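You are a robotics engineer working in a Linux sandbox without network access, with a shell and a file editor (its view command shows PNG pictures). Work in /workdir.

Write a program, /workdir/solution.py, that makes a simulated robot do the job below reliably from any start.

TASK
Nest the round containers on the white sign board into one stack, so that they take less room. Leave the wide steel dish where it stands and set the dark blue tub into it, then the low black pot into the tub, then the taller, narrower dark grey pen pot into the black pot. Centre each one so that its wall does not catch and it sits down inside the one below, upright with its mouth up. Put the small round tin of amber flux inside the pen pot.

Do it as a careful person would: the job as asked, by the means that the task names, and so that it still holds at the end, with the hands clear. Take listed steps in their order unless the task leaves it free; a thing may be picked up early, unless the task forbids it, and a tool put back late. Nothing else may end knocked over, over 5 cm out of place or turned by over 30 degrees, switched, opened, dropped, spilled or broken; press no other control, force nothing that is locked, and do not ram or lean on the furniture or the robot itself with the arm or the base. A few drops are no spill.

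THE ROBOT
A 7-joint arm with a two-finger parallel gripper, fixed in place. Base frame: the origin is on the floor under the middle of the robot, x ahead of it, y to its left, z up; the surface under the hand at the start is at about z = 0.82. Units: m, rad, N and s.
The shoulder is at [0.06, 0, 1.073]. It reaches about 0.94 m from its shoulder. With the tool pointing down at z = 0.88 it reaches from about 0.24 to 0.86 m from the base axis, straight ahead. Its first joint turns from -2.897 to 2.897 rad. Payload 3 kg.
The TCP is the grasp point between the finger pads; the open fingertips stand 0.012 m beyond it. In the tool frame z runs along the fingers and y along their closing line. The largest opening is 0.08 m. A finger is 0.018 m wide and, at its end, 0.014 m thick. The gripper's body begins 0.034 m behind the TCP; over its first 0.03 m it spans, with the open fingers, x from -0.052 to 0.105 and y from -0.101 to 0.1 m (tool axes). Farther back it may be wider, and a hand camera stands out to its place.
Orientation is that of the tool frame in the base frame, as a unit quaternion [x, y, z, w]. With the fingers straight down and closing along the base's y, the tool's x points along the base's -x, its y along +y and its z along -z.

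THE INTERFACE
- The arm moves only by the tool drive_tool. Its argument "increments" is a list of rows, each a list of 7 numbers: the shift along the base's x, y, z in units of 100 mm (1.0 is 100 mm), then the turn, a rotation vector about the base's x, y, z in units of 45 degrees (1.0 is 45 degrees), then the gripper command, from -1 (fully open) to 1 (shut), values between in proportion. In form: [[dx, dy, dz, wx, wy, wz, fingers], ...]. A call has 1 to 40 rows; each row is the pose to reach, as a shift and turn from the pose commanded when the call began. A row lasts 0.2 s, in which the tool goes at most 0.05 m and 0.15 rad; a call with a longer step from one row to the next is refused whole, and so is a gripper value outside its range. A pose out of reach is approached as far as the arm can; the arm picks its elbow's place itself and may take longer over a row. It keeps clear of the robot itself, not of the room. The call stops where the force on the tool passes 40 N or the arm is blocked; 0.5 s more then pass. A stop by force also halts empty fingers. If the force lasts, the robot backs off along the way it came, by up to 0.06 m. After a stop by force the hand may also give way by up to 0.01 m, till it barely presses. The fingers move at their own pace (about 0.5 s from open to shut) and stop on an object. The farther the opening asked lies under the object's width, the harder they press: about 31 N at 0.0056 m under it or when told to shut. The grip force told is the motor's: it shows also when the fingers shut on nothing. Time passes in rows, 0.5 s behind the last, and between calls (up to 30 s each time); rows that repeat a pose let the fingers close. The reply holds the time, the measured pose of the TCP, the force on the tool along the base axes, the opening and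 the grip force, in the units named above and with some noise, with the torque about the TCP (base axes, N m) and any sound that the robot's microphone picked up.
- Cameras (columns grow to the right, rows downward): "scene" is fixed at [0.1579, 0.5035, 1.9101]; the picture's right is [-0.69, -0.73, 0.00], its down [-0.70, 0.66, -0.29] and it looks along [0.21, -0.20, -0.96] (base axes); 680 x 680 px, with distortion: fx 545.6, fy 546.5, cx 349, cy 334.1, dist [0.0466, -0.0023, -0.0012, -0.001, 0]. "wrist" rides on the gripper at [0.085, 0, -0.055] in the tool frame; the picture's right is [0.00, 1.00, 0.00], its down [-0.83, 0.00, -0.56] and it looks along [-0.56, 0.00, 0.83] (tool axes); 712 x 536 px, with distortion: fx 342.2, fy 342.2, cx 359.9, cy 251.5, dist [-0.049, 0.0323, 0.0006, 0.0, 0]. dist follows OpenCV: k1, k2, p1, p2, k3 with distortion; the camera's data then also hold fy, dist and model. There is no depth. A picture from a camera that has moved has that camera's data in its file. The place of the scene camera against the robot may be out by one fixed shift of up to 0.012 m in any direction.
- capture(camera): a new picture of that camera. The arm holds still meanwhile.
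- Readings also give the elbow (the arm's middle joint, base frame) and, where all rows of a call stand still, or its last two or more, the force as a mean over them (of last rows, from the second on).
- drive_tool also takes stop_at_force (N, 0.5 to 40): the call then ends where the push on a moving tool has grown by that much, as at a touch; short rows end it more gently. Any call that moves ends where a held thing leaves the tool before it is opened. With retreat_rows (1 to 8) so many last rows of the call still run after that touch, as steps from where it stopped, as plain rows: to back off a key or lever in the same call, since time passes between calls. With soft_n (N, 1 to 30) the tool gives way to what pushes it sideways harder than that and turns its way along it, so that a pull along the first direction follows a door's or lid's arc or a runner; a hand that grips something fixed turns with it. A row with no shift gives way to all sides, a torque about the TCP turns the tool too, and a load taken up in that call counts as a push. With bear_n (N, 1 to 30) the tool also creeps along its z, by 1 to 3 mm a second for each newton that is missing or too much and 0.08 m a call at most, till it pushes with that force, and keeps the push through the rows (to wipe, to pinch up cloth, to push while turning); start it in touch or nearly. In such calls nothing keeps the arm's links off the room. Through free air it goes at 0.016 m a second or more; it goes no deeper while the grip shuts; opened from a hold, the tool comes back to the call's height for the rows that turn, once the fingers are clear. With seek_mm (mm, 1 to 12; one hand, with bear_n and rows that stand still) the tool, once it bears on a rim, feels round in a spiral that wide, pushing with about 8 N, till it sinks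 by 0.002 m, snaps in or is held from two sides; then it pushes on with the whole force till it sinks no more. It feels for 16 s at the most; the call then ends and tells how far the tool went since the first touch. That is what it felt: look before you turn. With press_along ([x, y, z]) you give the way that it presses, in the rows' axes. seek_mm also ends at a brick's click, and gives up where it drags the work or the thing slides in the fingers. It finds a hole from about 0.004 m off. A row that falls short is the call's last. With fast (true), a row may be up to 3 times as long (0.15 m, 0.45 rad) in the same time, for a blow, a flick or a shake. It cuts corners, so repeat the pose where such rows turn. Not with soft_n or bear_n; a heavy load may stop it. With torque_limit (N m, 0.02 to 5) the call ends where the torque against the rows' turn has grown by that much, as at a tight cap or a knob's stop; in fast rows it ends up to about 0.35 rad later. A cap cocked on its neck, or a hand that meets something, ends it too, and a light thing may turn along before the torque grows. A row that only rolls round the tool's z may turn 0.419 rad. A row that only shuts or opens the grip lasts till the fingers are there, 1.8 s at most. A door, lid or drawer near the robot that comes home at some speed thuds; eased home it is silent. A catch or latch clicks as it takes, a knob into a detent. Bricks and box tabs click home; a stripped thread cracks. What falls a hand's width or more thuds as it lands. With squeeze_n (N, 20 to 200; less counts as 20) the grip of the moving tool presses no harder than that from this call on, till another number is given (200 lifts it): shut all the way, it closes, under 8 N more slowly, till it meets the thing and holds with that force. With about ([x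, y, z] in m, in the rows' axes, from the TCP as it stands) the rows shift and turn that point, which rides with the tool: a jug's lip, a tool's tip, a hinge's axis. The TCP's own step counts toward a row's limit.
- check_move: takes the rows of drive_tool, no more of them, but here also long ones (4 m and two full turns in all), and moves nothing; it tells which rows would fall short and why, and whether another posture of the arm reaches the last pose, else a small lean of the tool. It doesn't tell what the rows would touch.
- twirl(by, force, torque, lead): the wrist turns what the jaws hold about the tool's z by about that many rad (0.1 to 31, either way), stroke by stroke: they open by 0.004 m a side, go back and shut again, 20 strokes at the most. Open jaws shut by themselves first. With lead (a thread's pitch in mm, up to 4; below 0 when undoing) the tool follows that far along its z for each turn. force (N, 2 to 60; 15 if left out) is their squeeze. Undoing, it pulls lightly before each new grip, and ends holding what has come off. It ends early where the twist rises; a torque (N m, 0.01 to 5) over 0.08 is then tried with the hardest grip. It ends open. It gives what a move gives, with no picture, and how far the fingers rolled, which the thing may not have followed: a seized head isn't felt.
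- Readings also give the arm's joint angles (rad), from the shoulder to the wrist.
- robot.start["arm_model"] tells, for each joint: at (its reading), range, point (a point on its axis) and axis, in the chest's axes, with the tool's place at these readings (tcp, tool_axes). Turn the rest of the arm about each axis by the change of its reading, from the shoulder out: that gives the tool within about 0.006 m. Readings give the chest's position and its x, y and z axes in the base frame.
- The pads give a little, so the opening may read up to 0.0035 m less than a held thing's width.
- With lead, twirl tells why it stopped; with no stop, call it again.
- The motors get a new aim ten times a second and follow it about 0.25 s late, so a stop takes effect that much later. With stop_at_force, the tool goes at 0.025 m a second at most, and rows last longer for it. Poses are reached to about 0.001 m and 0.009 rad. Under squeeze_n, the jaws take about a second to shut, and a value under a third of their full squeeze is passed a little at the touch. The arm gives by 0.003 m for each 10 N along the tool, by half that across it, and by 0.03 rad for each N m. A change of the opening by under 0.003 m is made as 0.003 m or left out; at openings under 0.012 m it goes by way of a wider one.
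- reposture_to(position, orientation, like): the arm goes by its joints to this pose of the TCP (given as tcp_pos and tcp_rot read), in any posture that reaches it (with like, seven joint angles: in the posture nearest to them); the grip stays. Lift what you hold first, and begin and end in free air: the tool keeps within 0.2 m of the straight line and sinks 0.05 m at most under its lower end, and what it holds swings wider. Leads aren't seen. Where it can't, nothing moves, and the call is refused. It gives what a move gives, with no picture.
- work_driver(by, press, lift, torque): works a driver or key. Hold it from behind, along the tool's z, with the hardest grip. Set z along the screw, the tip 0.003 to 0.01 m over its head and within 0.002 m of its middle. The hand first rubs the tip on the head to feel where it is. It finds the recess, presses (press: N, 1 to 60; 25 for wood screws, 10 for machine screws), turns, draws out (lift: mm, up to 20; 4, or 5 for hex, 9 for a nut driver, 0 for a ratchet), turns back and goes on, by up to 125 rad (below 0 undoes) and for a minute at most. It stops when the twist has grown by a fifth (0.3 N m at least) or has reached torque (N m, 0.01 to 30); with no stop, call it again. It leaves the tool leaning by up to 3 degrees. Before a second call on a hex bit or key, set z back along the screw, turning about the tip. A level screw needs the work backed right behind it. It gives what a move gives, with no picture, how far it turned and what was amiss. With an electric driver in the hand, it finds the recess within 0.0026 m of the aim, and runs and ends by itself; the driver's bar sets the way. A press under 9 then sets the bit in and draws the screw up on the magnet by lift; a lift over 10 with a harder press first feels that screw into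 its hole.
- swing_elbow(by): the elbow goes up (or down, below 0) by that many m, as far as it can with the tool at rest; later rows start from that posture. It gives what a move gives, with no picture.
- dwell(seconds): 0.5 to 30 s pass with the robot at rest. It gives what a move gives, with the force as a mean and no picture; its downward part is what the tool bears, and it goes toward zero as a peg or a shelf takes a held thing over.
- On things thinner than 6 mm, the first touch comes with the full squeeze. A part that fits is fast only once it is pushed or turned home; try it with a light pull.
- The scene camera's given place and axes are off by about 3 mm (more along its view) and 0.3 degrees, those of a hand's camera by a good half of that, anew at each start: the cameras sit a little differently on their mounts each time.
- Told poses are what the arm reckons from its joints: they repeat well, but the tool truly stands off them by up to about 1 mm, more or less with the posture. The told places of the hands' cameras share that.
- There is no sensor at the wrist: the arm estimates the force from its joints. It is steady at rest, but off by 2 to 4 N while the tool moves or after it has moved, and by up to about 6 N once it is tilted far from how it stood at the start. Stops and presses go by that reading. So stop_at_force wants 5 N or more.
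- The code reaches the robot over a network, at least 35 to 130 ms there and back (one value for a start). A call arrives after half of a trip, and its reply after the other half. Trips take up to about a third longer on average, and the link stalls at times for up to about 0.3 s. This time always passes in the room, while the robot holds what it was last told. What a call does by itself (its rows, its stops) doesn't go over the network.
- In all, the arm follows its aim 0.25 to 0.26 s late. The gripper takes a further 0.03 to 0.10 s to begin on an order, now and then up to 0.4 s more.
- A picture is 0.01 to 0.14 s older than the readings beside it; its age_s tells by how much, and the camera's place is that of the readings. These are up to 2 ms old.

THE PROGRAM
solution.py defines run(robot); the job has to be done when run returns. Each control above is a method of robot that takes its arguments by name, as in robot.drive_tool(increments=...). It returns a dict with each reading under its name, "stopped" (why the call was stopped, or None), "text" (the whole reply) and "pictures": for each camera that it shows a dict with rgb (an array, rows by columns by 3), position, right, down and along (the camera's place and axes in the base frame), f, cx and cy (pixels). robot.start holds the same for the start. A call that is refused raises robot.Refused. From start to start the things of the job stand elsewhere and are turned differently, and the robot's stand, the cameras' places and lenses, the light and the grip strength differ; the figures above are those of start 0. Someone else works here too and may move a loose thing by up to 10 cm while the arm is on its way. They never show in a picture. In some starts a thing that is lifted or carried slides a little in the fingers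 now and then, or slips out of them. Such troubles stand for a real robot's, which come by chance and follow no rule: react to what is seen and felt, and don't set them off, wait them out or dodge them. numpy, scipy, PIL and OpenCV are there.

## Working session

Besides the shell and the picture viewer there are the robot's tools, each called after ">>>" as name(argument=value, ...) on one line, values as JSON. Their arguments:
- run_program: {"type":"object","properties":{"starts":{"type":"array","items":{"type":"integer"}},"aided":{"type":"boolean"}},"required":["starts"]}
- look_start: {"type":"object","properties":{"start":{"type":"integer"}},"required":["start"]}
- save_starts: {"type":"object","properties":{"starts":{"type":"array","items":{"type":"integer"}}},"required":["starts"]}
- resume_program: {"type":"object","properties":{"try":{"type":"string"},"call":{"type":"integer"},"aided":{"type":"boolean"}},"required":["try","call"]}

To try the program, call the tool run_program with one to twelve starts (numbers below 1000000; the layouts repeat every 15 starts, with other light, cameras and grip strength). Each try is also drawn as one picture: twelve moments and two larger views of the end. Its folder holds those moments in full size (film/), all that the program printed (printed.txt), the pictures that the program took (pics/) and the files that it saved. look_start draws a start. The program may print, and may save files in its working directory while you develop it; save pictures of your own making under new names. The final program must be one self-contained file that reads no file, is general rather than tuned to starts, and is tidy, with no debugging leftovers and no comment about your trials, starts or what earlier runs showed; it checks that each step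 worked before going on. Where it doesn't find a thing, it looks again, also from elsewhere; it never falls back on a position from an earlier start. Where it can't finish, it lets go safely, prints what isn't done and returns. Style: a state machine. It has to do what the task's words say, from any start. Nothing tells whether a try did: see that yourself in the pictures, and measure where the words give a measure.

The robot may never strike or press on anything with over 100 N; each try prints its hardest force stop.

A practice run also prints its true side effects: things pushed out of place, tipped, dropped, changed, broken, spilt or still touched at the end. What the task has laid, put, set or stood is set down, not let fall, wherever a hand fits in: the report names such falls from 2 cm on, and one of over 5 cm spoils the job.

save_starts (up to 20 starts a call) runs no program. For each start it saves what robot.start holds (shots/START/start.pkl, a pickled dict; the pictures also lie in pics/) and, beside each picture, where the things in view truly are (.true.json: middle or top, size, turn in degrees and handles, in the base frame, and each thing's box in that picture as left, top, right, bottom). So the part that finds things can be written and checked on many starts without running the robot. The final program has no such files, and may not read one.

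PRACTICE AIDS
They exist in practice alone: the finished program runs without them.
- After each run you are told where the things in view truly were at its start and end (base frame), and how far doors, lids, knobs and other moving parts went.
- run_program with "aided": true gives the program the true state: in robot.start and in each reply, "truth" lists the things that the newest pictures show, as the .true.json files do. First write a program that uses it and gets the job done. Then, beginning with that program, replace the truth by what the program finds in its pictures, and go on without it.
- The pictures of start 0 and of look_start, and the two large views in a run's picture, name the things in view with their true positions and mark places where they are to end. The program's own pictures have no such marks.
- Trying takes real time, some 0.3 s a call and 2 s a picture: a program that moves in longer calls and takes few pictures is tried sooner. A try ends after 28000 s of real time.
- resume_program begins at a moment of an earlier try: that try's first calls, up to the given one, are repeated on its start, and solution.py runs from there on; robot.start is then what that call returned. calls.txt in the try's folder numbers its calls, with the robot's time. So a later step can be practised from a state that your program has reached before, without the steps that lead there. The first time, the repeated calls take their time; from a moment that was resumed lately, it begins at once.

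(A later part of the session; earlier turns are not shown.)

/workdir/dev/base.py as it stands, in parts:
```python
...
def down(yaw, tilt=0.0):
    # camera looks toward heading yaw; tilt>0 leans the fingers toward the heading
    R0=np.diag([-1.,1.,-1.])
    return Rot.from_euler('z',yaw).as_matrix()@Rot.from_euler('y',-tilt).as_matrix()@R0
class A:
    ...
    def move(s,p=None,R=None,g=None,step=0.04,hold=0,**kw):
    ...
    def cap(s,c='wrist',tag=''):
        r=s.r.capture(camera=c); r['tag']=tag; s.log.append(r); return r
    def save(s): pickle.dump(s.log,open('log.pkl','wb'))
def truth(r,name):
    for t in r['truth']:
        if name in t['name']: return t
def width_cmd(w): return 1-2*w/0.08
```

```bash
cd /workdir; ls -R runs/002_start14 | head -60; head -c 5000 runs/002_start14/printed.txt
```

```text
runs/002_start14:
calls.txt
film
film.png
log.pkl
pics
printed.txt
solution.py

runs/002_start14/film:
00_0s.png
01_6s.png
02_12s.png
03_12s.png
04_18s.png
05_24s.png
06_30s.png
07_35s.png
08_40s.png
09_40s.png
10_46s.png
11_50s.png

runs/002_start14/pics:
000_scene.json
000_scene.png
000_wrist.json
000_wrist.png
005_wrist.json
005_wrist.png
010_wrist.json
010_wrist.png
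015_wrist.json
015_wrist.png
019_wrist.json
019_wrist.png
024_wrist.json
024_wrist.png
029_wrist.json
029_wrist.png
034_wrist.json
034_wrist.png
039_wrist.json
039_wrist.png
043_wrist.json
043_wrist.png
048_wrist.json
048_wrist.png
dict_keys(['stopped', 'text', 'time', 'tcp_pos', 'tcp_rot', 'contact_force', 'torque', 'width', 'grip_force', 'joint angles', 'elbow', 'chest position', 'chest axes', 'truth', 'pictures', 'arm_model'])
[{'name': 'blue plastic tub', 'centre': [0.5, 0.09, 0.845], 'size': [0.14, 0.136, 0.047], 'yaw': -73.0, 'tilt': 1, 'foot_top_z': [0.819, 0.87]}, {'name': 'steel parts dish', 'centre': [0.375, 0.356, 0.841], 'size': [0.15, 0.146, 0.042], 'yaw': -91.0, 'tilt': 0, 'foot_top_z': [0.82, 0.862]}, {'name': 'black scrap pot', 'centre': [0.674, 0.409, 0.847], 'size': [0.1, 0.098, 0.054], 'yaw': -21.0, 'tilt': 0, 'foot_top_z': [0.82, 0.874]}, {'name': 'pen pot', 'centre': [0.27, 0.519, 0.87], 'size': [0.08, 0.08, 0.098], 'yaw': -113.0, 'tilt': 1, 'foot_top_z': [0.82, 0.92]}, {'name': 'tin of rosin flux', 'centre': [0.277, 0.666, 0.828], 'size': [0.052, 0.052, 0.016], 'yaw': 115.0, 'tilt': 0, 'foot_top_z': [0.82, 0.836]}]
['Refused', 'start']
mv [0.038  0.5221 1.05  ] -> [0.038, 0.5222, 1.0502] [0.0, 1.0, 0.0, 0.0] F [0.5, 0.2, 0.1] T [-0.05, 0.05, -0.01] w 0.08 0.0 None t 1.2 []
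mv [0.5  0.09 1.05] -> [0.4994, 0.0905, 1.0503] [-0.1, 0.995, 0.0, 0.001] F [1.5, -2.2, 0.5] T [0.17, 0.15, 0.09] w 0.08 0.1 None t 5.7 []
mv [0.5  0.09 0.95] -> [0.5004, 0.0901, 0.9501] [-0.1, 0.995, 0.0, 0.001] F [3.1, -1.0, 1.4] T [0.01, 0.34, 0.13] w 0.08 0.0 None t 7.8 []
time: 7.8
tcp_pos: [0.5004, 0.0901, 0.9501]
tcp_rot: [-0.1, 0.995, 0.0, 0.001]
contact_force: [3.1, -1.0, 1.4]
torque: [0.01, 0.34, 0.13]
width: 0.08
grip_force: 0.0
joint angles: [0.618, -0.113, -0.421, 2.539, -0.072, 0.705, 0.054]
elbow: [0.111, -0.0048, 1.396]
joints allow a turn about the tool's z of: [1.92, -4.363]
chest position: [-0.0001, 0.0001, 1.0731]
chest axes: [[1.0, 0.0, 0.0], [0.0, 1.0, 0.0], [0.0, 0.0, 1.0]]
dict_keys(['stopped', 'text', 'time', 'tcp_pos', 'tcp_rot', 'contact_force', 'torque', 'width', 'grip_force', 'joint angles', 'elbow', "joints allow a turn about the tool's z of", 'chest position', 'chest axes', 'truth', 'pictures'])
taken
dict_keys(['stopped', 'text', 'taken', 'truth', 'pictures', 'tag'])
mv [0.5  0.09 1.05] -> [0.4999, 0.0898, 1.0503] [-0.1, 0.995, 0.0, 0.001] F [-0.1, -0.9, -1.2] T [0.1, -0.07, 0.01] w 0.08 0.0 None t 9.0 []
mv [0.402 0.07  1.05 ] -> [0.4016, 0.0699, 1.0494] [-0.097, 0.98, 0.015, 0.176] F [3.7, -1.9, -0.6] T [0.17, 0.33, 0.11] w 0.08 0.1 None t 10.2 []
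mv [0.402 0.07  0.95 ] -> [0.4023, 0.0697, 0.9497] [-0.097, 0.98, 0.015, 0.172] F [1.2, -1.2, 0.5] T [0.11, 0.21, 0.17] w 0.08 0.2 None t 11.5 []
mv [0.402 0.07  1.05 ] -> [0.4021, 0.07, 1.0501] [-0.097, 0.98, 0.016, 0.173] F [2.7, 0.5, -0.1] T [0.05, 0.32, 0.09] w 0.08 0.0 None t 12.9 []
mv [0.674 0.409 1.05 ] -> [0.6734, 0.4093, 1.0504] [-0.29, 0.957, -0.001, -0.001] F [1.2, -0.8, 0.1] T [0.1, 0.13, 0.06] w 0.08 0.0 None t 16.4 []
mv [0.674 0.409 0.954] -> [0.6736, 0.4084, 0.9548] [-0.29, 0.957, -0.001, -0.001] F [1.6, 0.7, -0.5] T [-0.13, 0.09, 0.11] w 0.08 0.1 None t 17.7 []
mv [0.674 0.409 1.05 ] -> [0.6741, 0.4087, 1.0494] [-0.29, 0.957, -0.001, -0.001] F [0.0, -2.4, 0.8] T [0.22, 0.05, -0.07] w 0.08 0.0 None t 19.7 []
mv [0.5908 0.3536 1.05  ] -> [0.5906, 0.3536, 1.0501] [-0.285, 0.942, 0.051, 0.168] F [-0.1, -3.1, 0.3] T [0.31, -0.01, 0.17] w 0.08 0.1 None t 21.0 []
mv [0.5908 0.3536 0.954 ] -> [0.5907, 0.3532, 0.9535] [-0.285, 0.943, 0.05, 0.166] F [0.1, -0.5, -1.7] T [0.01, -0.11, 0.17] w 0.08 0.1 None t 22.4 []
mv [0.5908 0.3536 1.05  ] -> [0.5904, 0.3536, 1.0497] [-0.285, 0.943, 0.049, 0.166] F [1.7, -1.9, -0.5] T [0.18, 0.09, 0.05] w 0.08 0.1 None t 23.6 []
mv [0.375 0.356 1.05 ] -> [0.3757, 0.3553, 1.0496] [-0.409, 0.913, 0.0, 0.001] F [1.7, -1.6, -0.7] T [0.2, 0.13, 0.06] w 0.08 0.0 None t 25.5 []
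mv [0.375 0.356 0.942] -> [0.3752, 0.3558, 0.9416] [-0.409, 0.912, 0.001, 0.001] F [1.5, -1.5, 0.2] T [0.15, 0.02, 0.23] w 0.08 0.0 None t 26.8 []
mv [0.375 0.356 1.05 ] -> [0.3751, 0.3549, 1.0493] [-0.409, 0.912, 0.001, 0.001] F [1.2, -0.9, -0.9] T [0.02, -0.03, 0.0] w 0.08 0.1 None t 28.0 []
mv [0.3087 0.2811 1.05  ] -> [0.3083, 0.2808, 1.0489] [-0.404, 0.898, 0.07, 0.16] F [0.4, -3.2, -0.5] T [0.23, 0.11, 0.07] w 0.08 0.0 None t 29.5 []
mv [0.3087 0.2811 0.942 ] -> [0.3085, 0.2803, 0.942] [-0.405, 0.897, 0.07, 0.16] F [0.6, -0.9, -0.2] T [0.01, -0.03, 0.25] w 0.08 0.1 None t 30.9 []
mv [0.3087 0.2811 1.05  ] -> [0.3084, 0.2803, 1.05] [-0.405, 0.897, 0.07, 0.16] F [0.6, -1.7, -2.1] T [0.23, 0.08, -0.1] w 0.08 0.1 None t 32.1 []
mv [0.27  0.519 1.05 ] -> [0.2704, 0.518, 1.0504] [-0.557, 0.83, 0.001, 0.0] F [1.4, -1.1, -2.1] T [0.06, 0.18, -0.09] w 0.08 0.1 None t 34.8 []
mv [0.27  0.519 1.   ] -> [0.2702, 0.5194, 1.0003] [-0.557, 0.83, 0.001, 0.0] F [-0.8, -2.6, 0.0] T [0.23, -0.23, 0.05] w 0.08 0.0 None t 36.7 []
mv [0.27  0.519 1.05 ] -> [0.27, 0.5184, 1.0499] [-0.557, 0.83, 0.001, 0.0] F [1.3, -1.7, 0.6] T [0.06, 0.07, -0.02] w 0.08 0.1 None t 37.7 []
mv [0.2325 0.4263 1.05  ] -> [0.2324, 0.4256, 1.0503] [-0.551, 0.816, 0.098, 0.144] F [-0.2, -2.2, -0.3] T
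```

View /workdir/runs/002_start14/film.png

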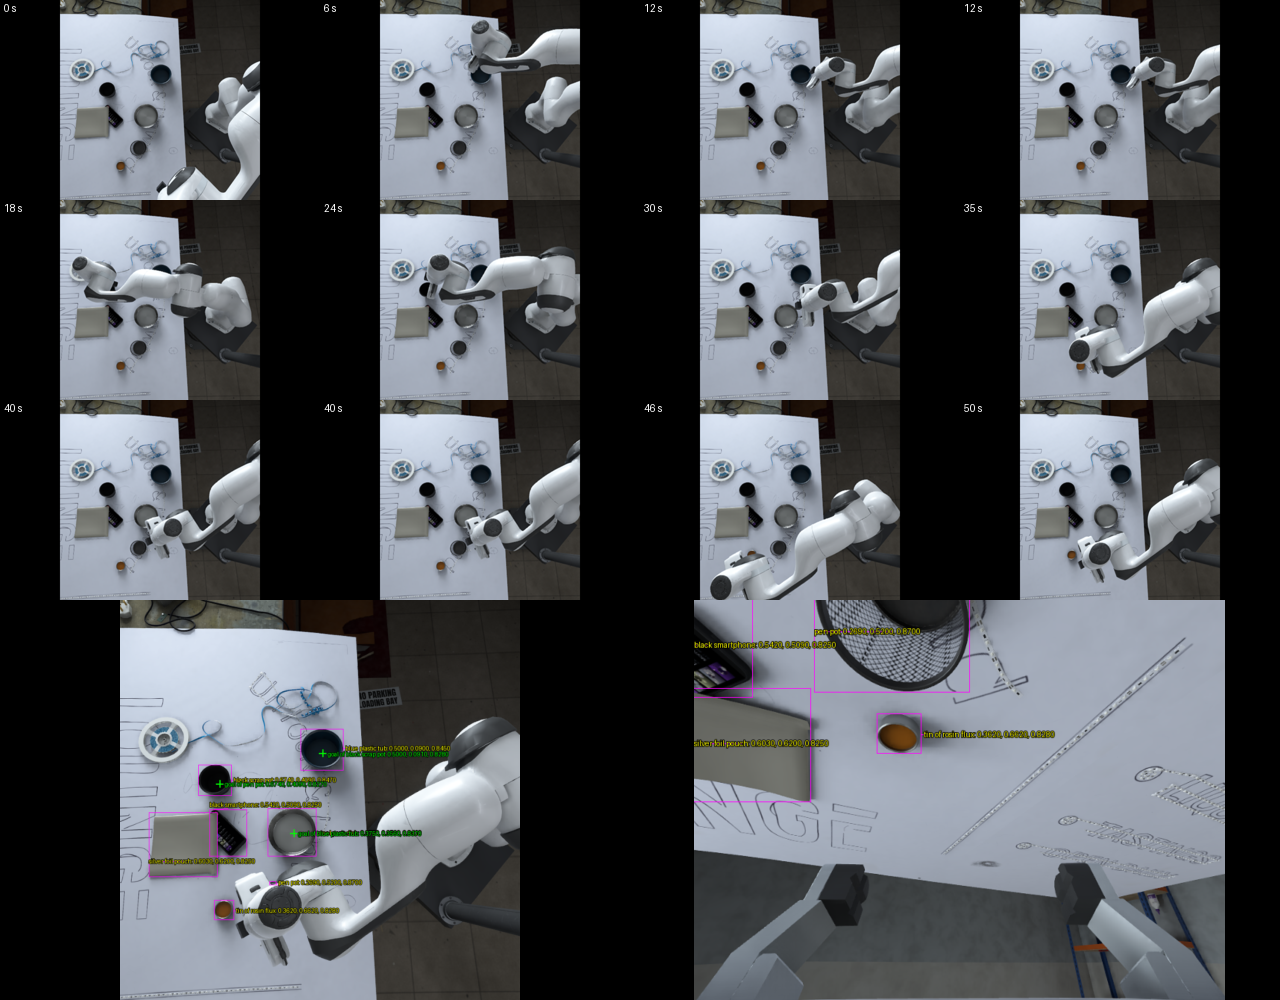

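```bash
cd /workdir; python3 -c "
import pickle,cv2,numpy as np
L=pickle.load(open('runs/002_start14/log.pkl','rb'))
ims=[(255*(r['pictures']['wrist']['rgb'][:,:,::-1]/255.)**0.7).astype(np.uint8) for r in L]
cv2.imwrite('/tmp/a.png',np.vstack([np.hstack([ims[0],ims[2],ims[4]]),np.hstack([ims[1],ims[3],ims[5]])]))
cv2.imwrite('/tmp/b.png',np.vstack([np.hstack([ims[6],ims[8]]),np.hstack([ims[7],ims[9]])]))
"
```

```text
(no output)
```

View /tmp/a.png

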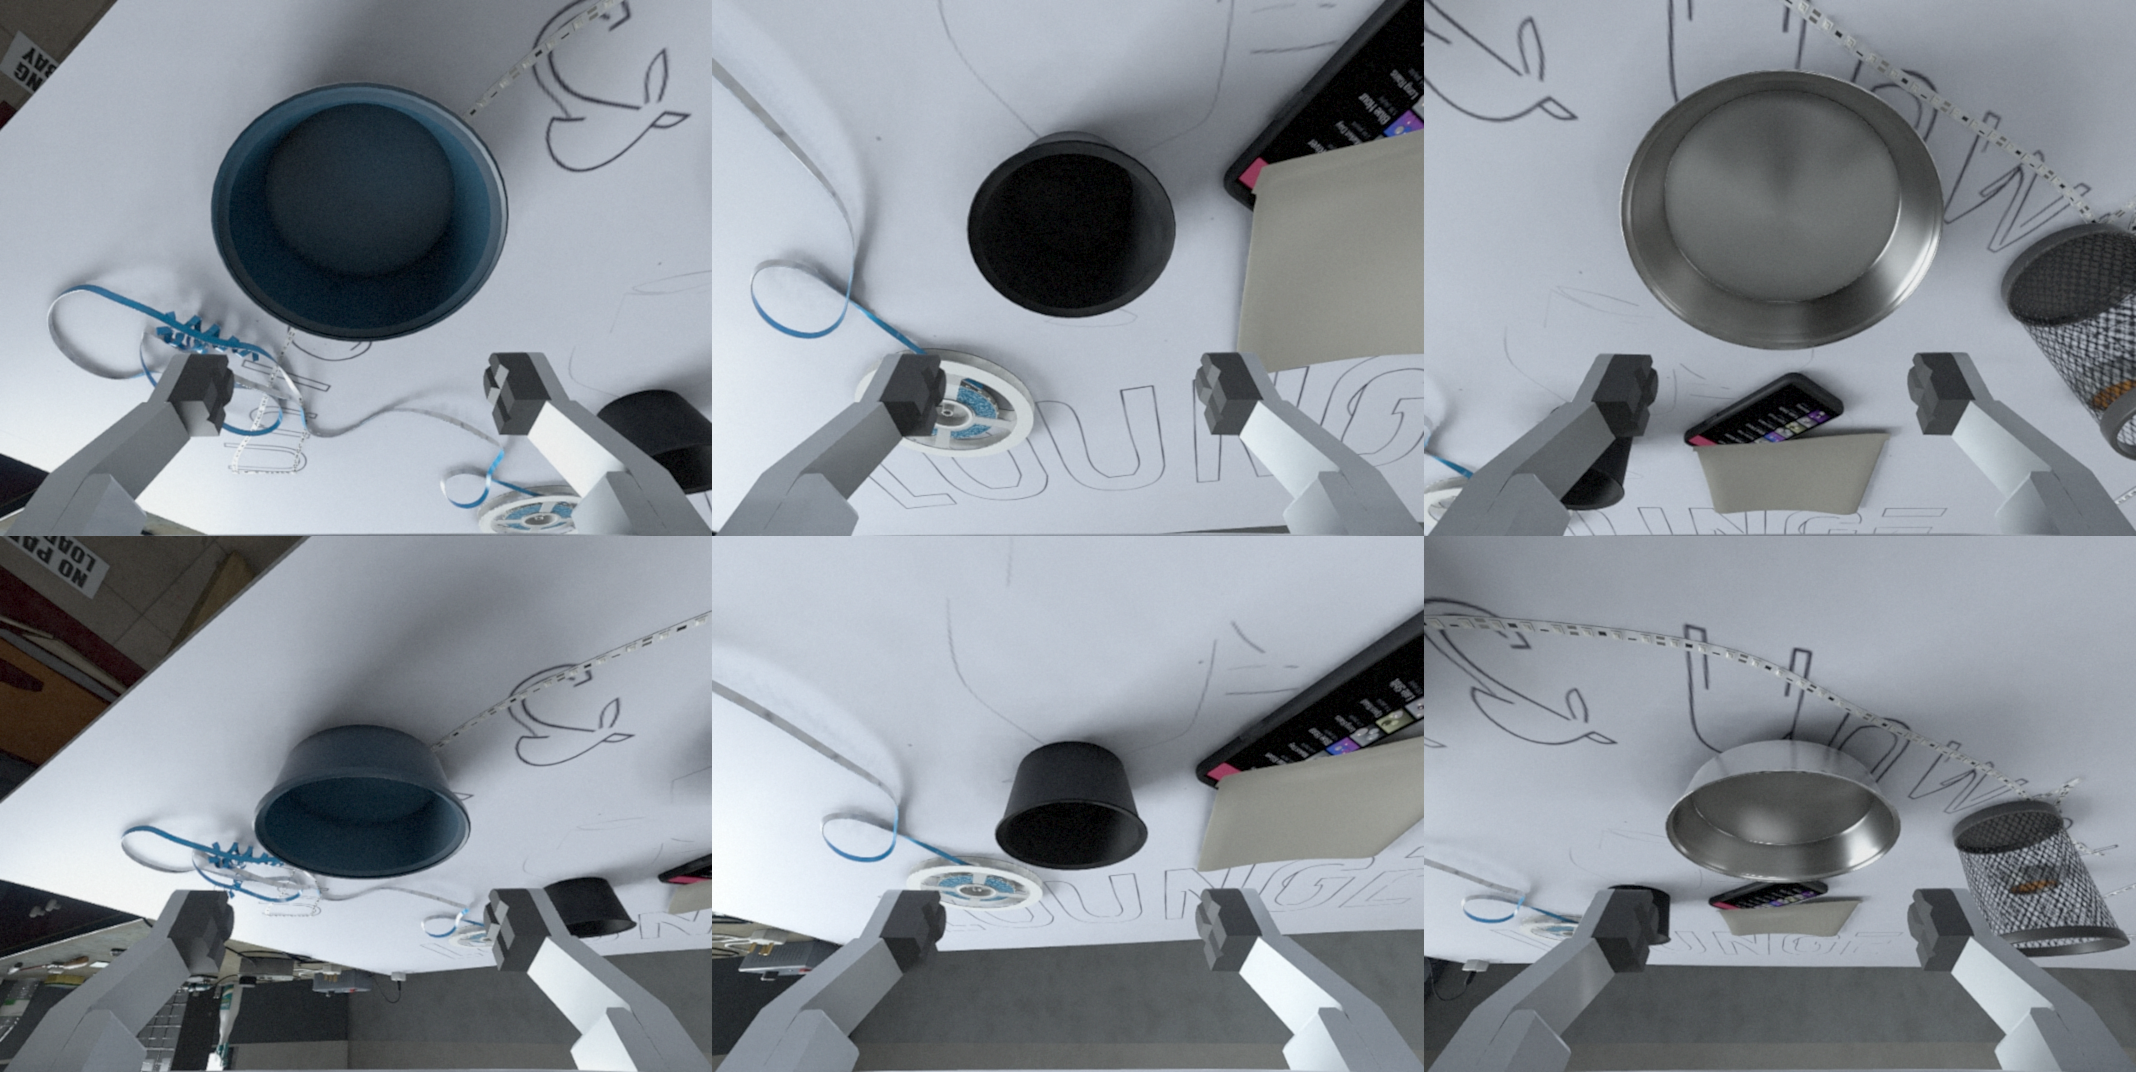

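View /tmp/b.png

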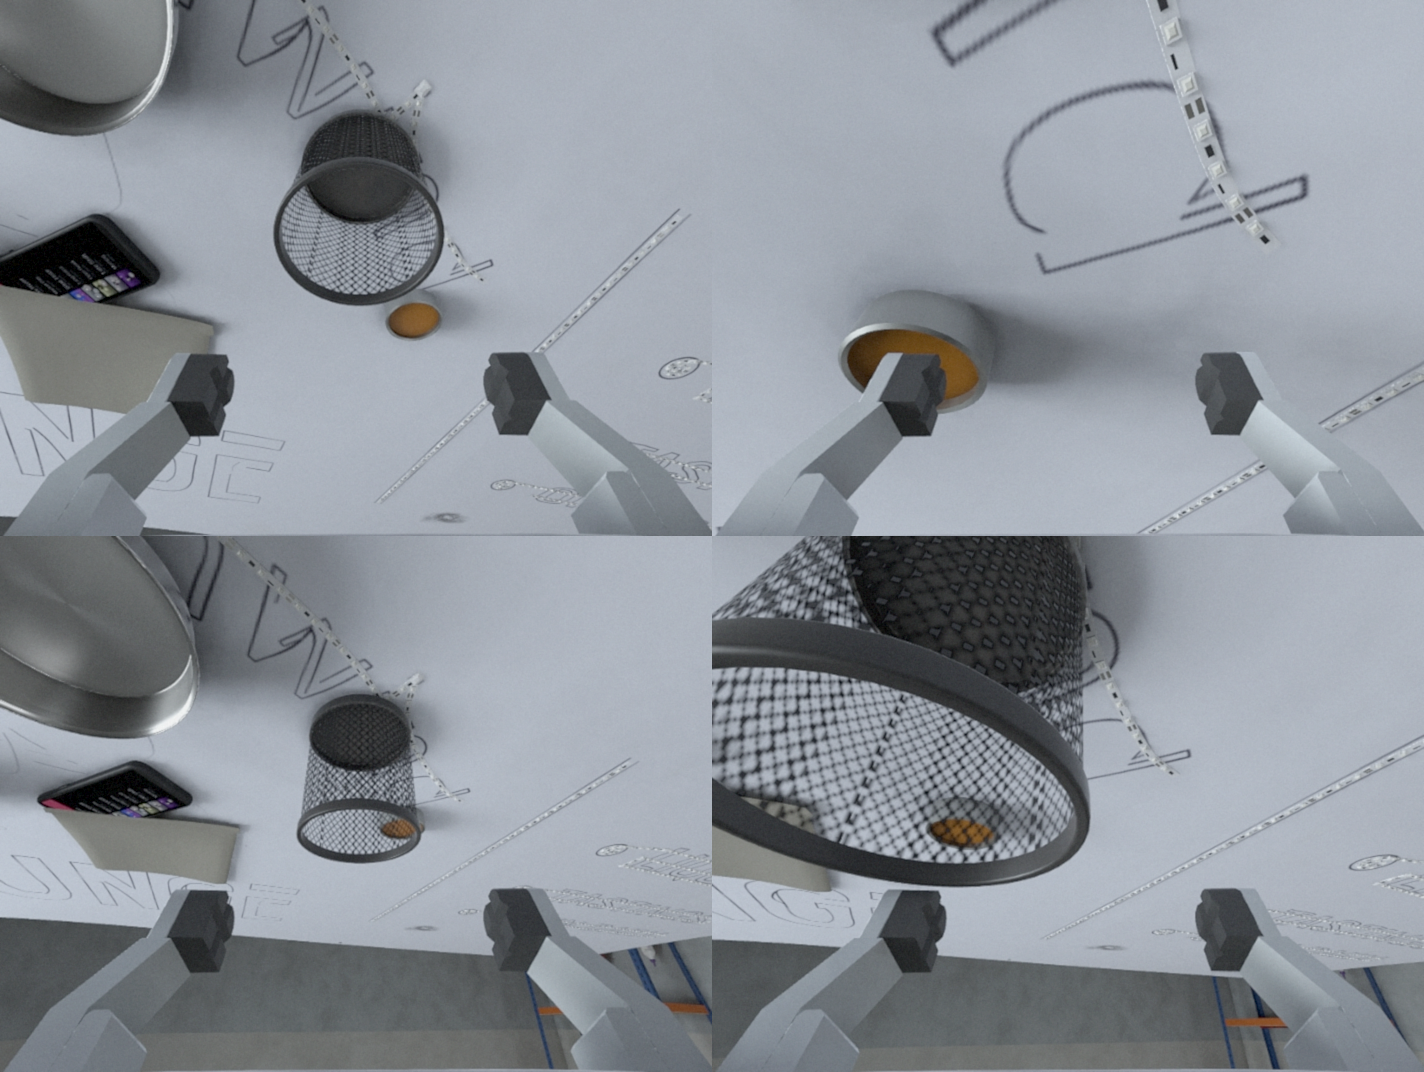

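```bash
cd /workdir; cat > dev/cam.py <<'EOF'
import numpy as np, cv2
def proj(pic,P):
    P=np.asarray(P,float)-pic['position']
    x=P@pic['right'];y=P@pic['down'];z=P@pic['along']
    x=x/z;y=y/z
    k1,k2,p1,p2,k3=pic['dist'];r2=x*x+y*y;k=1+r2*(k1+r2*(k2+r2*k3))
    return np.stack([pic['f']*(x*k+2*p1*x*y+p2*(r2+2*x*x))+pic['cx'],pic['fy']*(y*k+p1*(r2+2*y*y)+2*p2*x*y)+pic['cy']],-1)
def rectify(pic,c,z,half=0.09,res=0.00025):
    g=np.arange(-half,half,res)
    X,Y=np.meshgrid(g,-g)
    uv=proj(pic,np.stack([X+c[0],Y+c[1],np.full_like(X,z)],-1)).astype(np.float32)
    return cv2.remap(pic['rgb'],uv[...,0],uv[...,1],cv2.INTER_CUBIC)
EOF
cat > /tmp/v.py <<'EOF'
import sys;sys.path.insert(0,'dev')
from cam import *
import pickle
L=pickle.load(open('runs/002_start14/log.pkl','rb'))
def ov(i,name,circs,crop,sc):
    pic=L[i]['pictures']['wrist'];t=[t for t in L[i]['truth'] if name in t['name']][0];c=t['centre']
    im=(255*(pic['rgb'][:,:,::-1]/255.)**0.6).astype(np.uint8)
    im=cv2.resize(im,None,fx=sc,fy=sc,interpolation=cv2.INTER_CUBIC)
    a=np.linspace(0,2*np.pi,60)
    for r,z in circs:
        uv=(proj(pic,np.c_[c[0]+r*np.cos(a),c[1]+r*np.sin(a),np.full(60,z)])+0.5)*sc-0.5
        for u in uv: cv2.circle(im,(int(round(u[0])),int(round(u[1]))),1,(0,0,255),-1)
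    m=((proj(pic,c)+0.5)*sc).astype(int)
    im=cv2.copyMakeBorder(im,400,400,400,400,0)
    return im[m[1]+400-260:m[1]+400+260,m[0]+400-330:m[0]+400+330]
a=[ov(1,'tub',[(0.07,0.869),(0.055,0.821)],0,2.7),ov(3,'scrap pot',[(0.05,0.874),(0.04,0.82)],0,3.5),ov(5,'dish',[(0.075,0.862),(0.065,0.82)],0,2.5)]
b=[ov(6,'pen',[(0.04,0.919),(0.035,0.919),(0.038,0.821)],0,2.3),ov(8,'tin',[(0.026,0.836),(0.023,0.836),(0.026,0.82),(0.023,0.832)],0,3.5),ov(4,'dish',[(0.075,0.862),(0.065,0.822)],0,1.8)]
cv2.imwrite('/tmp/a.png',np.vstack([np.hstack(a),np.hstack(b)]))
EOF
python3 /tmp/v.py
cat dev/base.py > solution.py; cat >> solution.py <<'EOF'
def run(robot):
    a=A(robot)
    def where(n):
        r=robot.capture(camera='scene'); return np.array(truth(r,n)['centre'])
    def touch(x,y,z0,z1,tag):
        a.move([x,y,z0]); a.move([x,y,z1],step=0.002,stop_at_force=6); print('TOUCH',tag,a.last['tcp_pos'],a.last['contact_force']); a.move([x,y,z0])
    c=where('tin'); yaw=np.arctan2(c[1],c[0]-0.06)
    a.move([a.p[0],a.p[1],1.05]); a.move([c[0],c[1],1.05],down(yaw+1.0),g=1.0)
    a.move([c[0],c[1],0.92]); c=where('tin')
    touch(c[0],c[1],0.86,0.835,'flux'); a.cap('wrist','tin')
    v=a.R[:,1]
    touch(c[0]+0.022*v[0],c[1]+0.022*v[1],0.86,0.835,'tin rim')
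    touch(c[0]-0.06*v[0],c[1]-0.06*v[1],0.86,0.825,'board')
    for n in ['dish','tub']:
        c=where(n); yaw=np.arctan2(c[1],c[0]-0.06)
        a.move([a.p[0],a.p[1],1.0]); a.move([c[0],c[1],1.0],down(yaw)); c=where(n)
        touch(c[0],c[1],0.86,0.825,n+' floor')
        a.move([a.p[0],a.p[1],0.9])
    a.move([a.p[0],a.p[1],1.05])
    a.save()
EOF
```

```text
(no output)
```

View /tmp/a.png

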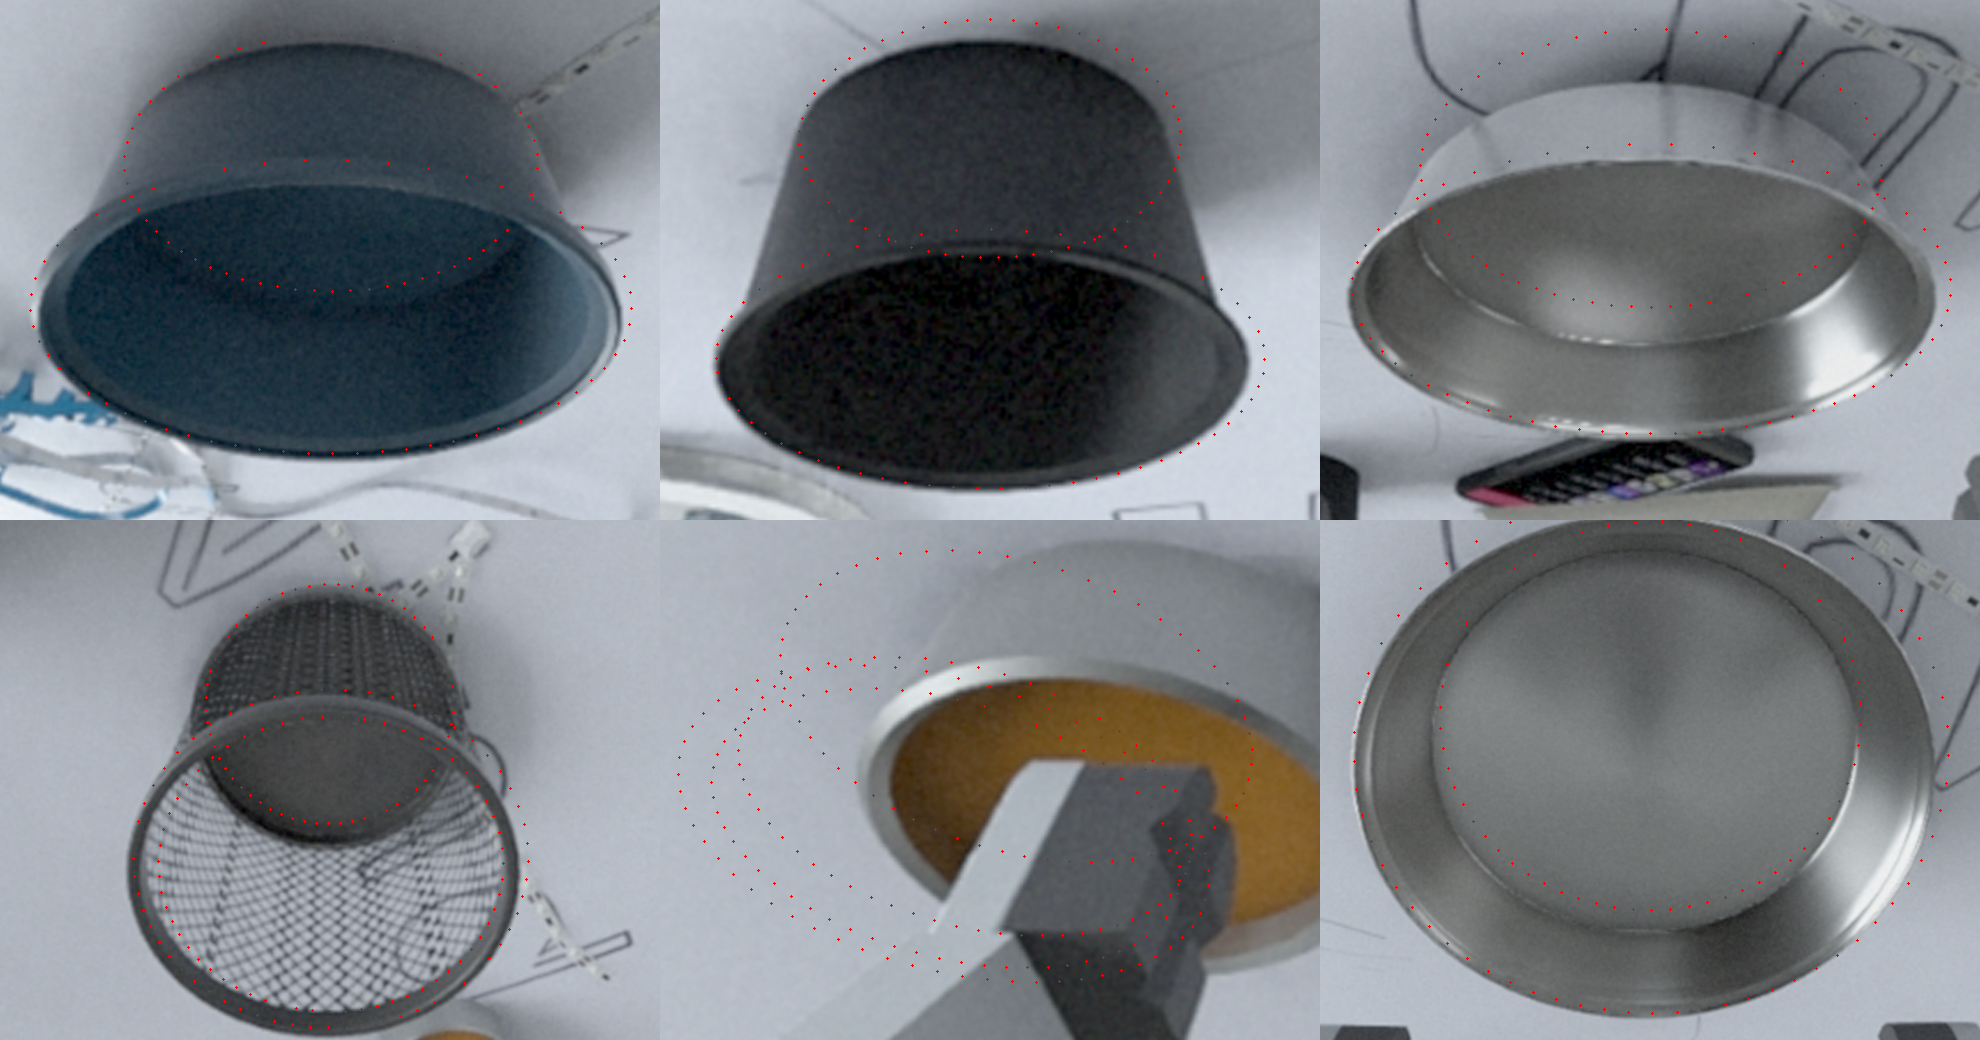

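>>> run_program(starts=[8], aided=true)

```text
start 8: the program crashed; ended at 37 s after 27 calls; force stops 1, the hardest at 48 N; side effects: none; picture: runs/003_start8/film.png
truly, at the start (base frame, m): blue plastic tub middle [0.606, 0.077, 0.843], turned 70.0 degrees; steel parts dish middle [0.24, 0.243, 0.841], turned -155.0 degrees; black scrap pot middle [0.73, 0.25, 0.847], turned 38.0 degrees; pen pot middle [0.145, 0.434, 0.869], turned -93.0 degrees; tin of rosin flux middle [0.27, 0.645, 0.828], turned -136.0 degrees; curled blue liner scrap middle [0.689, -0.116, 0.834], its own corners [[0.764, -0.144, 0.837], [0.689, -0.073, 0.829], [0.69, -0.069, 0.827], [0.76, -0.14, 0.837]], 66% lying open
truly, at the end (base frame, m): blue plastic tub middle [0.606, 0.077, 0.843], turned 70.0 degrees; steel parts dish middle [0.24, 0.243, 0.841], turned -155.0 degrees; black scrap pot middle [0.73, 0.25, 0.847], turned 38.0 degrees; pen pot middle [0.145, 0.434, 0.869], turned -93.0 degrees; tin of rosin flux middle [0.27, 0.646, 0.828], turned -136.0 degrees; self-adhesive light strip middle [0.759, -0.004, 0.829], its own corners [[0.74, -0.03, 0.821], [0.909, 0.337, 0.823], [0.909, 0.337, 0.829], [0.742, -0.034, 0.821]], 98% lying open; blue backing liner middle [0.76, -0.003, 0.829], its own corners [[0.701, -0.047, 0.826], [0.908, 0.337, 0.823], [0.908, 0.337, 0.829], [0.703, -0.05, 0.822]], 99% lying open; curled blue liner scrap middle [0.689, -0.116, 0.834], its own corners [[0.764, -0.144, 0.837], [0.689, -0.073, 0.829], [0.69, -0.069, 0.827], [0.76, -0.14, 0.837]], 66% lying open; black smartphone side button middle [0.603, 0.366, 0.825], slid to -0.0 (shut 0.0, open 0.001); black smartphone middle [0.577, 0.403, 0.825], turned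 -89.0 degrees
truly, parts that move: black smartphone side button slides from 0 (shut) to 1 (open) mm: -0 at the start, -0 to -0 on the way, -0 at the end
[-0.1, -0.6, 1.1] T [-0.06, -0.02, -0.2] w 0.0 24.0 stopped in row 18: the force on the tool changed by as much as was asked; the commanded pose now lies on the row's line, as far along as the tool got t 21.3 []
TOUCH board [0.3162, 0.6829, 0.8321] [-0.1, -0.6, 1.1]
mv [0.3165 0.6829 0.86  ] -> [0.3163, 0.6826, 0.8598] [0.903, -0.429, 0.0, 0.001] F [-1.0, 0.2, 0.1] T [-0.08, -0.09, -0.15] w 0.0 24.3 None t 22.1 []
mv [0.3165 0.6829 1.    ] -> [0.3164, 0.6821, 1.0001] [0.903, -0.429, 0.0, 0.001] F [-1.4, -0.7, -0.5] T [0.0, -0.06, -0.02] w 0.0 23.5 None t 23.6 []
mv [0.24  0.243 1.   ] -> [0.2392, 0.2428, 0.9994] [-0.449, 0.893, -0.001, 0.0] F [-1.3, 0.1, 1.7] T [-0.04, 0.0, -0.18] w 0.0 23.6 None t 26.8 []
mv [0.24  0.243 0.86 ] -> [0.2393, 0.2428, 0.8599] [-0.449, 0.893, -0.001, -0.002] F [-0.3, -0.9, 0.7] T [0.03, -0.06, -0.07] w 0.0 23.2 None t 28.3 []
mv [0.24  0.243 0.825] -> [0.2395, 0.242, 0.8467] [-0.449, 0.893, -0.001, -0.002] F [-0.6, -0.3, 0.3] T [0.0, -0.06, -0.05] w 0.0 0.2 stopped in row 9: the force on the tool passed its limit at 48 N (the readings are from after the stop); the commanded pose is now the measured one t 30.6 []
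TOUCH dish floor [0.2395, 0.242, 0.8467] [-0.6, -0.3, 0.3]
mv [0.24  0.243 0.86 ] -> [0.2405, 0.2433, 0.8594] [-0.449, 0.893, 0.0, -0.002] F [0.0, -0.1, 0.1] T [0.04, -0.08, -0.11] w 0.0 0.0 None t 31.4 []
mv [0.24  0.243 0.9  ] -> [0.2398, 0.243, 0.8994] [-0.449, 0.893, 0.0, -0.002] F [-0.3, -0.6, -0.3] T [-0.01, -0.13, -0.17] w 0.0 0.1 None t 32.4 []
mv [0.24  0.243 1.   ] -> [0.2405, 0.2433, 0.9993] [-0.449, 0.893, 0.0, -0.001] F [0.1, -0.6, -1.0] T [-0.02, -0.06, -0.14] w 0.0 0.1 None t 33.7 []
mv [0.606 0.077 1.   ] -> [0.6065, 0.0779, 0.9994] [-0.07, 0.998, 0.001, -0.002] F [-0.2, -0.4, 0.2] T [-0.01, 0.03, -0.18] w 0.0 0.2 None t 37.3 []
Traceback (most recent call last):
  File "solution.py", line 47, in run
    a.move([a.p[0],a.p[1],1.0]); a.move([c[0],c[1],1.0],down(yaw)); c=where(n)
                                                                      ~~~~~^^^
  File "solution.py", line 35, in where
    r=robot.capture(camera='scene'); return np.array(truth(r,n)['centre'])
                                                     ~~~~~~~~~~^^^^^^^^^^
TypeError: 'NoneType' object is not subscriptable
```

```bash
cd /workdir; cut -c1-260 runs/003_start8/printed.txt | head -16; cat runs/003_start8/calls.txt | cut -c1-200 | head -30
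```

```text
mv [ 0.4453 -0.0112  1.05  ] -> [0.4453, -0.0115, 1.0494] [0.0, 1.0, 0.0, -0.001] F [-1.0, -0.8, -0.2] T [-0.02, -0.09, -0.06] w 0.0801 0.0 None t 1.5 []
mv [0.27  0.645 1.05 ] -> [0.2706, 0.645, 1.0497] [0.904, -0.427, 0.001, 0.004] F [0.1, -0.5, -0.4] T [0.02, 0.01, -0.18] w 0.0 23.7 None t 5.7 []
mv [0.27  0.645 0.92 ] -> [0.27, 0.6448, 0.9205] [0.903, -0.429, 0.0, 0.002] F [-0.6, -1.5, 0.7] T [0.15, -0.09, -0.11] w 0.0 24.2 None t 7.1 []
mv [0.27  0.645 0.86 ] -> [0.2699, 0.6449, 0.8606] [0.903, -0.429, 0.0, 0.001] F [-0.5, -1.0, -0.2] T [-0.02, -0.01, -0.05] w 0.0 23.8 None t 8.2 []
mv [0.27  0.645 0.835] -> [0.2701, 0.6456, 0.844] [0.903, -0.429, 0.0, 0.001] F [-0.2, -0.8, 2.1] T [-0.04, -0.1, 0.04] w 0.0 23.2 stopped in row 11: the force on the tool changed by as much as was asked; the commanded pose now lies on the row's line, as far a
TOUCH flux [0.2701, 0.6456, 0.844] [-0.2, -0.8, 2.1]
mv [0.27  0.645 0.86 ] -> [0.2706, 0.6441, 0.8599] [0.903, -0.429, 0.001, 0.001] F [-0.7, -0.6, -0.4] T [-0.02, 0.0, -0.2] w 0.0 24.3 None t 11.9 []
mv [0.2529 0.6311 0.86  ] -> [0.2533, 0.6303, 0.8597] [0.903, -0.429, 0.001, 0.0] F [-0.1, -1.1, 0.3] T [-0.02, -0.02, -0.17] w 0.0 24.2 None t 12.8 []
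mv [0.2529 0.6311 0.835 ] -> [0.2534, 0.6306, 0.8482] [0.903, -0.429, 0.001, 0.001] F [-0.5, -0.9, 1.6] T [-0.12, -0.12, -0.14] w 0.0 24.0 stopped in row 9: the force on the tool changed by as much as was asked; the commanded pose now lies on the row's line, a
TOUCH tin rim [0.2534, 0.6306, 0.8482] [-0.5, -0.9, 1.6]
mv [0.2529 0.6311 0.86  ] -> [0.2522, 0.6308, 0.8594] [0.903, -0.429, 0.0, 0.001] F [-0.6, 0.3, -0.6] T [-0.22, -0.04, -0.11] w 0.0 23.7 None t 16.0 []
mv [0.3165 0.6829 0.86  ] -> [0.3163, 0.683, 0.8597] [0.903, -0.429, -0.001, 0.002] F [-1.6, 0.0, 0.8] T [-0.07, -0.09, -0.31] w 0.0 24.0 None t 17.2 []
mv [0.3165 0.6829 0.825 ] -> [0.3162, 0.6829, 0.8321] [0.903, -0.429, 0.0, 0.001] F [-0.1, -0.6, 1.1] T [-0.06, -0.02, -0.2] w 0.0 24.0 stopped in row 18: the force on the tool changed by as much as was asked; the commanded pose now lies on the row's line, as 
TOUCH board [0.3162, 0.6829, 0.8321] [-0.1, -0.6, 1.1]
mv [0.3165 0.6829 0.86  ] -> [0.3163, 0.6826, 0.8598] [0.903, -0.429, 0.0, 0.001] F [-1.0, 0.2, 0.1] T [-0.08, -0.09, -0.15] w 0.0 24.3 None t 22.1 []
mv [0.3165 0.6829 1.    ] -> [0.3164, 0.6821, 1.0001] [0.903, -0.429, 0.0, 0.001] F [-1.4, -0.7, -0.5] T [0.0, -0.06, -0.02] w 0.0 23.5 None t 23.6 []
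1 0.1 s capture
2 1.5 s drive_tool
3 5.7 s drive_tool
4 7.1 s drive_tool
5 7.2 s capture
6 8.2 s drive_tool
7 11.1 s drive_tool
8 11.9 s drive_tool
9 11.9 s capture
10 12.8 s drive_tool
11 15.2 s drive_tool
12 16.0 s drive_tool
13 17.2 s drive_tool
14 21.3 s drive_tool
15 22.1 s drive_tool
16 22.2 s capture
17 23.6 s drive_tool
18 26.8 s drive_tool
19 26.9 s capture
20 28.3 s drive_tool
21 30.6 s drive_tool
22 31.4 s drive_tool
23 32.4 s drive_tool
24 32.5 s capture
25 33.7 s drive_tool
26 37.3 s drive_tool
27 37.4 s capture
```

```bash
cd /workdir; cat dev/base.py > solution.py; cat >> solution.py <<'EOF'
def run(robot):
    a=A(robot)
    K={}
    def see(tag,c='wrist'):
        r=a.cap(c,tag)
        for t in r['truth']: K[t['name']]=t
        return r
    def T(n): return [t for k,t in K.items() if n in k][0]
    for t in robot.start['truth']: K[t['name']]=t
    import builtins
    for n,rr,top,tests in [('tub',0.066,0.867,[(0,0.008),(0,0.018),(0.2,0.018)]),('scrap pot',0.047,0.874,[(0,0.008),(0,0.018),(0.15,0.018)]),('pen pot',0.038,0.918,[(0,0.018)]),('tin',0.0245,0.836,[(0,0.003)])]:
        for lean,depth in tests:
            c=np.array(T(n)['centre']); yaw=np.arctan2(c[1],c[0]-0.06)
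            if n=='tin': yaw+=0.8
            R=down(yaw); v=R[:,1]
            if a.p[2]<0.96 and np.linalg.norm(a.p[:2]-c[:2])>0.1:
                a.move([a.p[0],a.p[1],1.0]); a.move([c[0],c[1],1.0],R,g=-1)
            elif a.p[2]>=0.96: a.move([c[0],c[1],1.0],R,g=-1)
            a.move([c[0],c[1],top+0.06],R,g=-1); see(n+' pre'); c=np.array(T(n)['centre'])
            # pinch the wall on the +y side, hand leaning outward
            Rl=Rot.from_rotvec(np.cross([0,0,1],v)*lean).as_matrix()@R
            rim=c+v*rr; rim[2]=top
            p=rim+Rl[:,2]*(depth-0.012)
            a.move(p-Rl[:,2]*0.035,Rl,g=width_cmd(0.024)); a.move(p,step=0.01,hold=1)
            a.move(g=1.0,hold=3); see(n+' shut'); print('SHUT',n,lean,depth,a.last['width'],T(n))
            a.move(p+[0,0,0.04],step=0.01,hold=3); see(n+' held'); print('HELD',n,lean,depth,a.last['width'],a.last['contact_force'],T(n))
            a.move(p+[0,0,0.002],step=0.01); a.move(g=width_cmd(0.024),hold=2); a.move(p-Rl[:,2]*0.04,step=0.02)
    a.move([a.p[0],a.p[1],1.05])
    a.save()
EOF
```

```text
(no output)
```

>>> run_program(starts=[8], aided=true)

```text
start 8: the program ran to its end; ended at 113 s after 96 calls; force stops 0; side effects: none; picture: runs/004_start8/film.png
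truly, at the start (base frame, m): blue plastic tub middle [0.606, 0.077, 0.843], turned 70.0 degrees; steel parts dish middle [0.24, 0.243, 0.841], turned -155.0 degrees; black scrap pot middle [0.73, 0.25, 0.847], turned 38.0 degrees; pen pot middle [0.145, 0.434, 0.869], turned -93.0 degrees; tin of rosin flux middle [0.27, 0.645, 0.828], turned -136.0 degrees; curled blue liner scrap middle [0.689, -0.116, 0.834], its own corners [[0.764, -0.144, 0.837], [0.689, -0.073, 0.829], [0.69, -0.069, 0.827], [0.76, -0.14, 0.837]], 66% lying open
truly, at the end (base frame, m): blue plastic tub middle [0.598, 0.077, 0.843], turned 61.0 degrees; steel parts dish middle [0.24, 0.243, 0.841], turned -155.0 degrees; black scrap pot middle [0.728, 0.263, 0.847], turned 44.0 degrees; pen pot middle [0.144, 0.435, 0.869], turned -93.0 degrees; tin of rosin flux middle [0.27, 0.644, 0.828], turned -138.0 degrees
truly, parts that move: black smartphone side button slides from 0 (shut) to 1 (open) mm: -0 at the start, -0 to -0 on the way, -0 at the end
859, 0.958]}
mv [0.1077 0.4413 0.914 ] -> [0.1071, 0.4414, 0.9141] [-0.635, 0.773, 0.001, -0.002] F [-0.5, -0.5, 0.4] T [0.01, 0.05, -0.05] w 0.0042 44.8 None t 93.6 []
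mv [0.1077 0.4413 0.914 ] -> [0.1072, 0.4414, 0.9142] [-0.635, 0.773, 0.001, -0.002] F [-0.3, -0.8, 1.4] T [0.01, 0.03, -0.05] w 0.0243 0.1 None t 95.0 []
mv [0.1077 0.4413 0.952 ] -> [0.1074, 0.4408, 0.9522] [-0.635, 0.773, 0.001, -0.001] F [0.8, -1.0, 2.8] T [0.0, 0.17, -0.15] w 0.0243 0.0 None t 96.0 []
mv [0.1077 0.4413 1.    ] -> [0.1073, 0.4407, 0.9998] [-0.635, 0.773, 0.001, -0.002] F [-1.0, -0.2, 0.4] T [-0.04, -0.06, -0.09] w 0.0243 0.0 None t 97.0 []
mv [0.27  0.645 1.   ] -> [0.2698, 0.6454, 0.9997] [0.856, -0.517, 0.0, 0.0] F [-0.7, -1.5, 1.2] T [-0.01, -0.05, -0.2] w 0.0801 0.1 None t 99.1 []
mv [0.27  0.645 0.896] -> [0.2694, 0.645, 0.8959] [0.856, -0.517, 0.0, -0.001] F [0.7, -0.6, 0.7] T [0.08, 0.02, -0.22] w 0.0801 0.1 None t 100.3 []
mv [0.2483 0.6336 0.88  ] -> [0.2482, 0.6332, 0.8805] [0.856, -0.517, 0.0, 0.0] F [-0.6, -0.8, 0.3] T [0.0, 0.07, -0.05] w 0.0237 0.1 None t 101.8 []
mv [0.2483 0.6336 0.845 ] -> [0.2484, 0.6331, 0.8445] [0.856, -0.517, 0.0, 0.0] F [-0.4, -1.2, 1.3] T [0.01, 0.06, 0.04] w 0.0237 0.1 None t 103.4 []
mv [0.2483 0.6336 0.845 ] -> [0.2484, 0.6331, 0.8445] [0.856, -0.517, 0.0, 0.0] F [-0.5, -1.2, 1.4] T [0.01, 0.07, 0.05] w 0.0036 45.1 None t 105.0 []
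SHUT tin 0 0.003 0.0036 {'name': 'tin of rosin flux', 'centre': [0.269, 0.644, 0.828], 'size': [0.052, 0.052, 0.016], 'yaw': -138.0, 'tilt': 0, 'foot_top_z': [0.82, 0.836]}
mv [0.2483 0.6336 0.885 ] -> [0.248, 0.6332, 0.8853] [0.856, -0.517, 0.0, 0.0] F [-1.4, -1.3, 0.4] T [0.01, -0.03, -0.11] w 0.0036 45.7 None t 107.3 []
HELD tin 0 0.003 0.0036 [-1.4, -1.3, 0.4] {'name': 'tin of rosin flux', 'centre': [0.269, 0.644, 0.869], 'size': [0.052, 0.052, 0.016], 'yaw': -138.0, 'tilt': 0, 'foot_top_z': [0.861, 0.877]}
mv [0.2483 0.6336 0.847 ] -> [0.2481, 0.6332, 0.8467] [0.856, -0.517, 0.0, 0.0] F [0.2, -1.2, -0.1] T [0.09, 0.07, -0.07] w 0.0036 45.2 None t 108.8 []
mv [0.2483 0.6336 0.847 ] -> [0.2481, 0.6331, 0.8468] [0.856, -0.517, 0.0, 0.0] F [0.3, -1.3, 0.4] T [0.1, 0.07, -0.07] w 0.0234 0.1 None t 110.2 []
mv [0.2483 0.6336 0.885 ] -> [0.2478, 0.633, 0.8853] [0.856, -0.517, 0.0, 0.0] F [-0.2, -1.0, 0.4] T [0.06, -0.06, -0.32] w 0.0234 0.0 None t 111.2 []
mv [0.2483 0.6336 1.05  ] -> [0.2485, 0.6329, 1.0499] [0.856, -0.517, 0.0, 0.0] F [0.2, -0.6, 0.1] T [0.0, 0.09, -0.05] w 0.0234 0.1 None t 112.8 []
```

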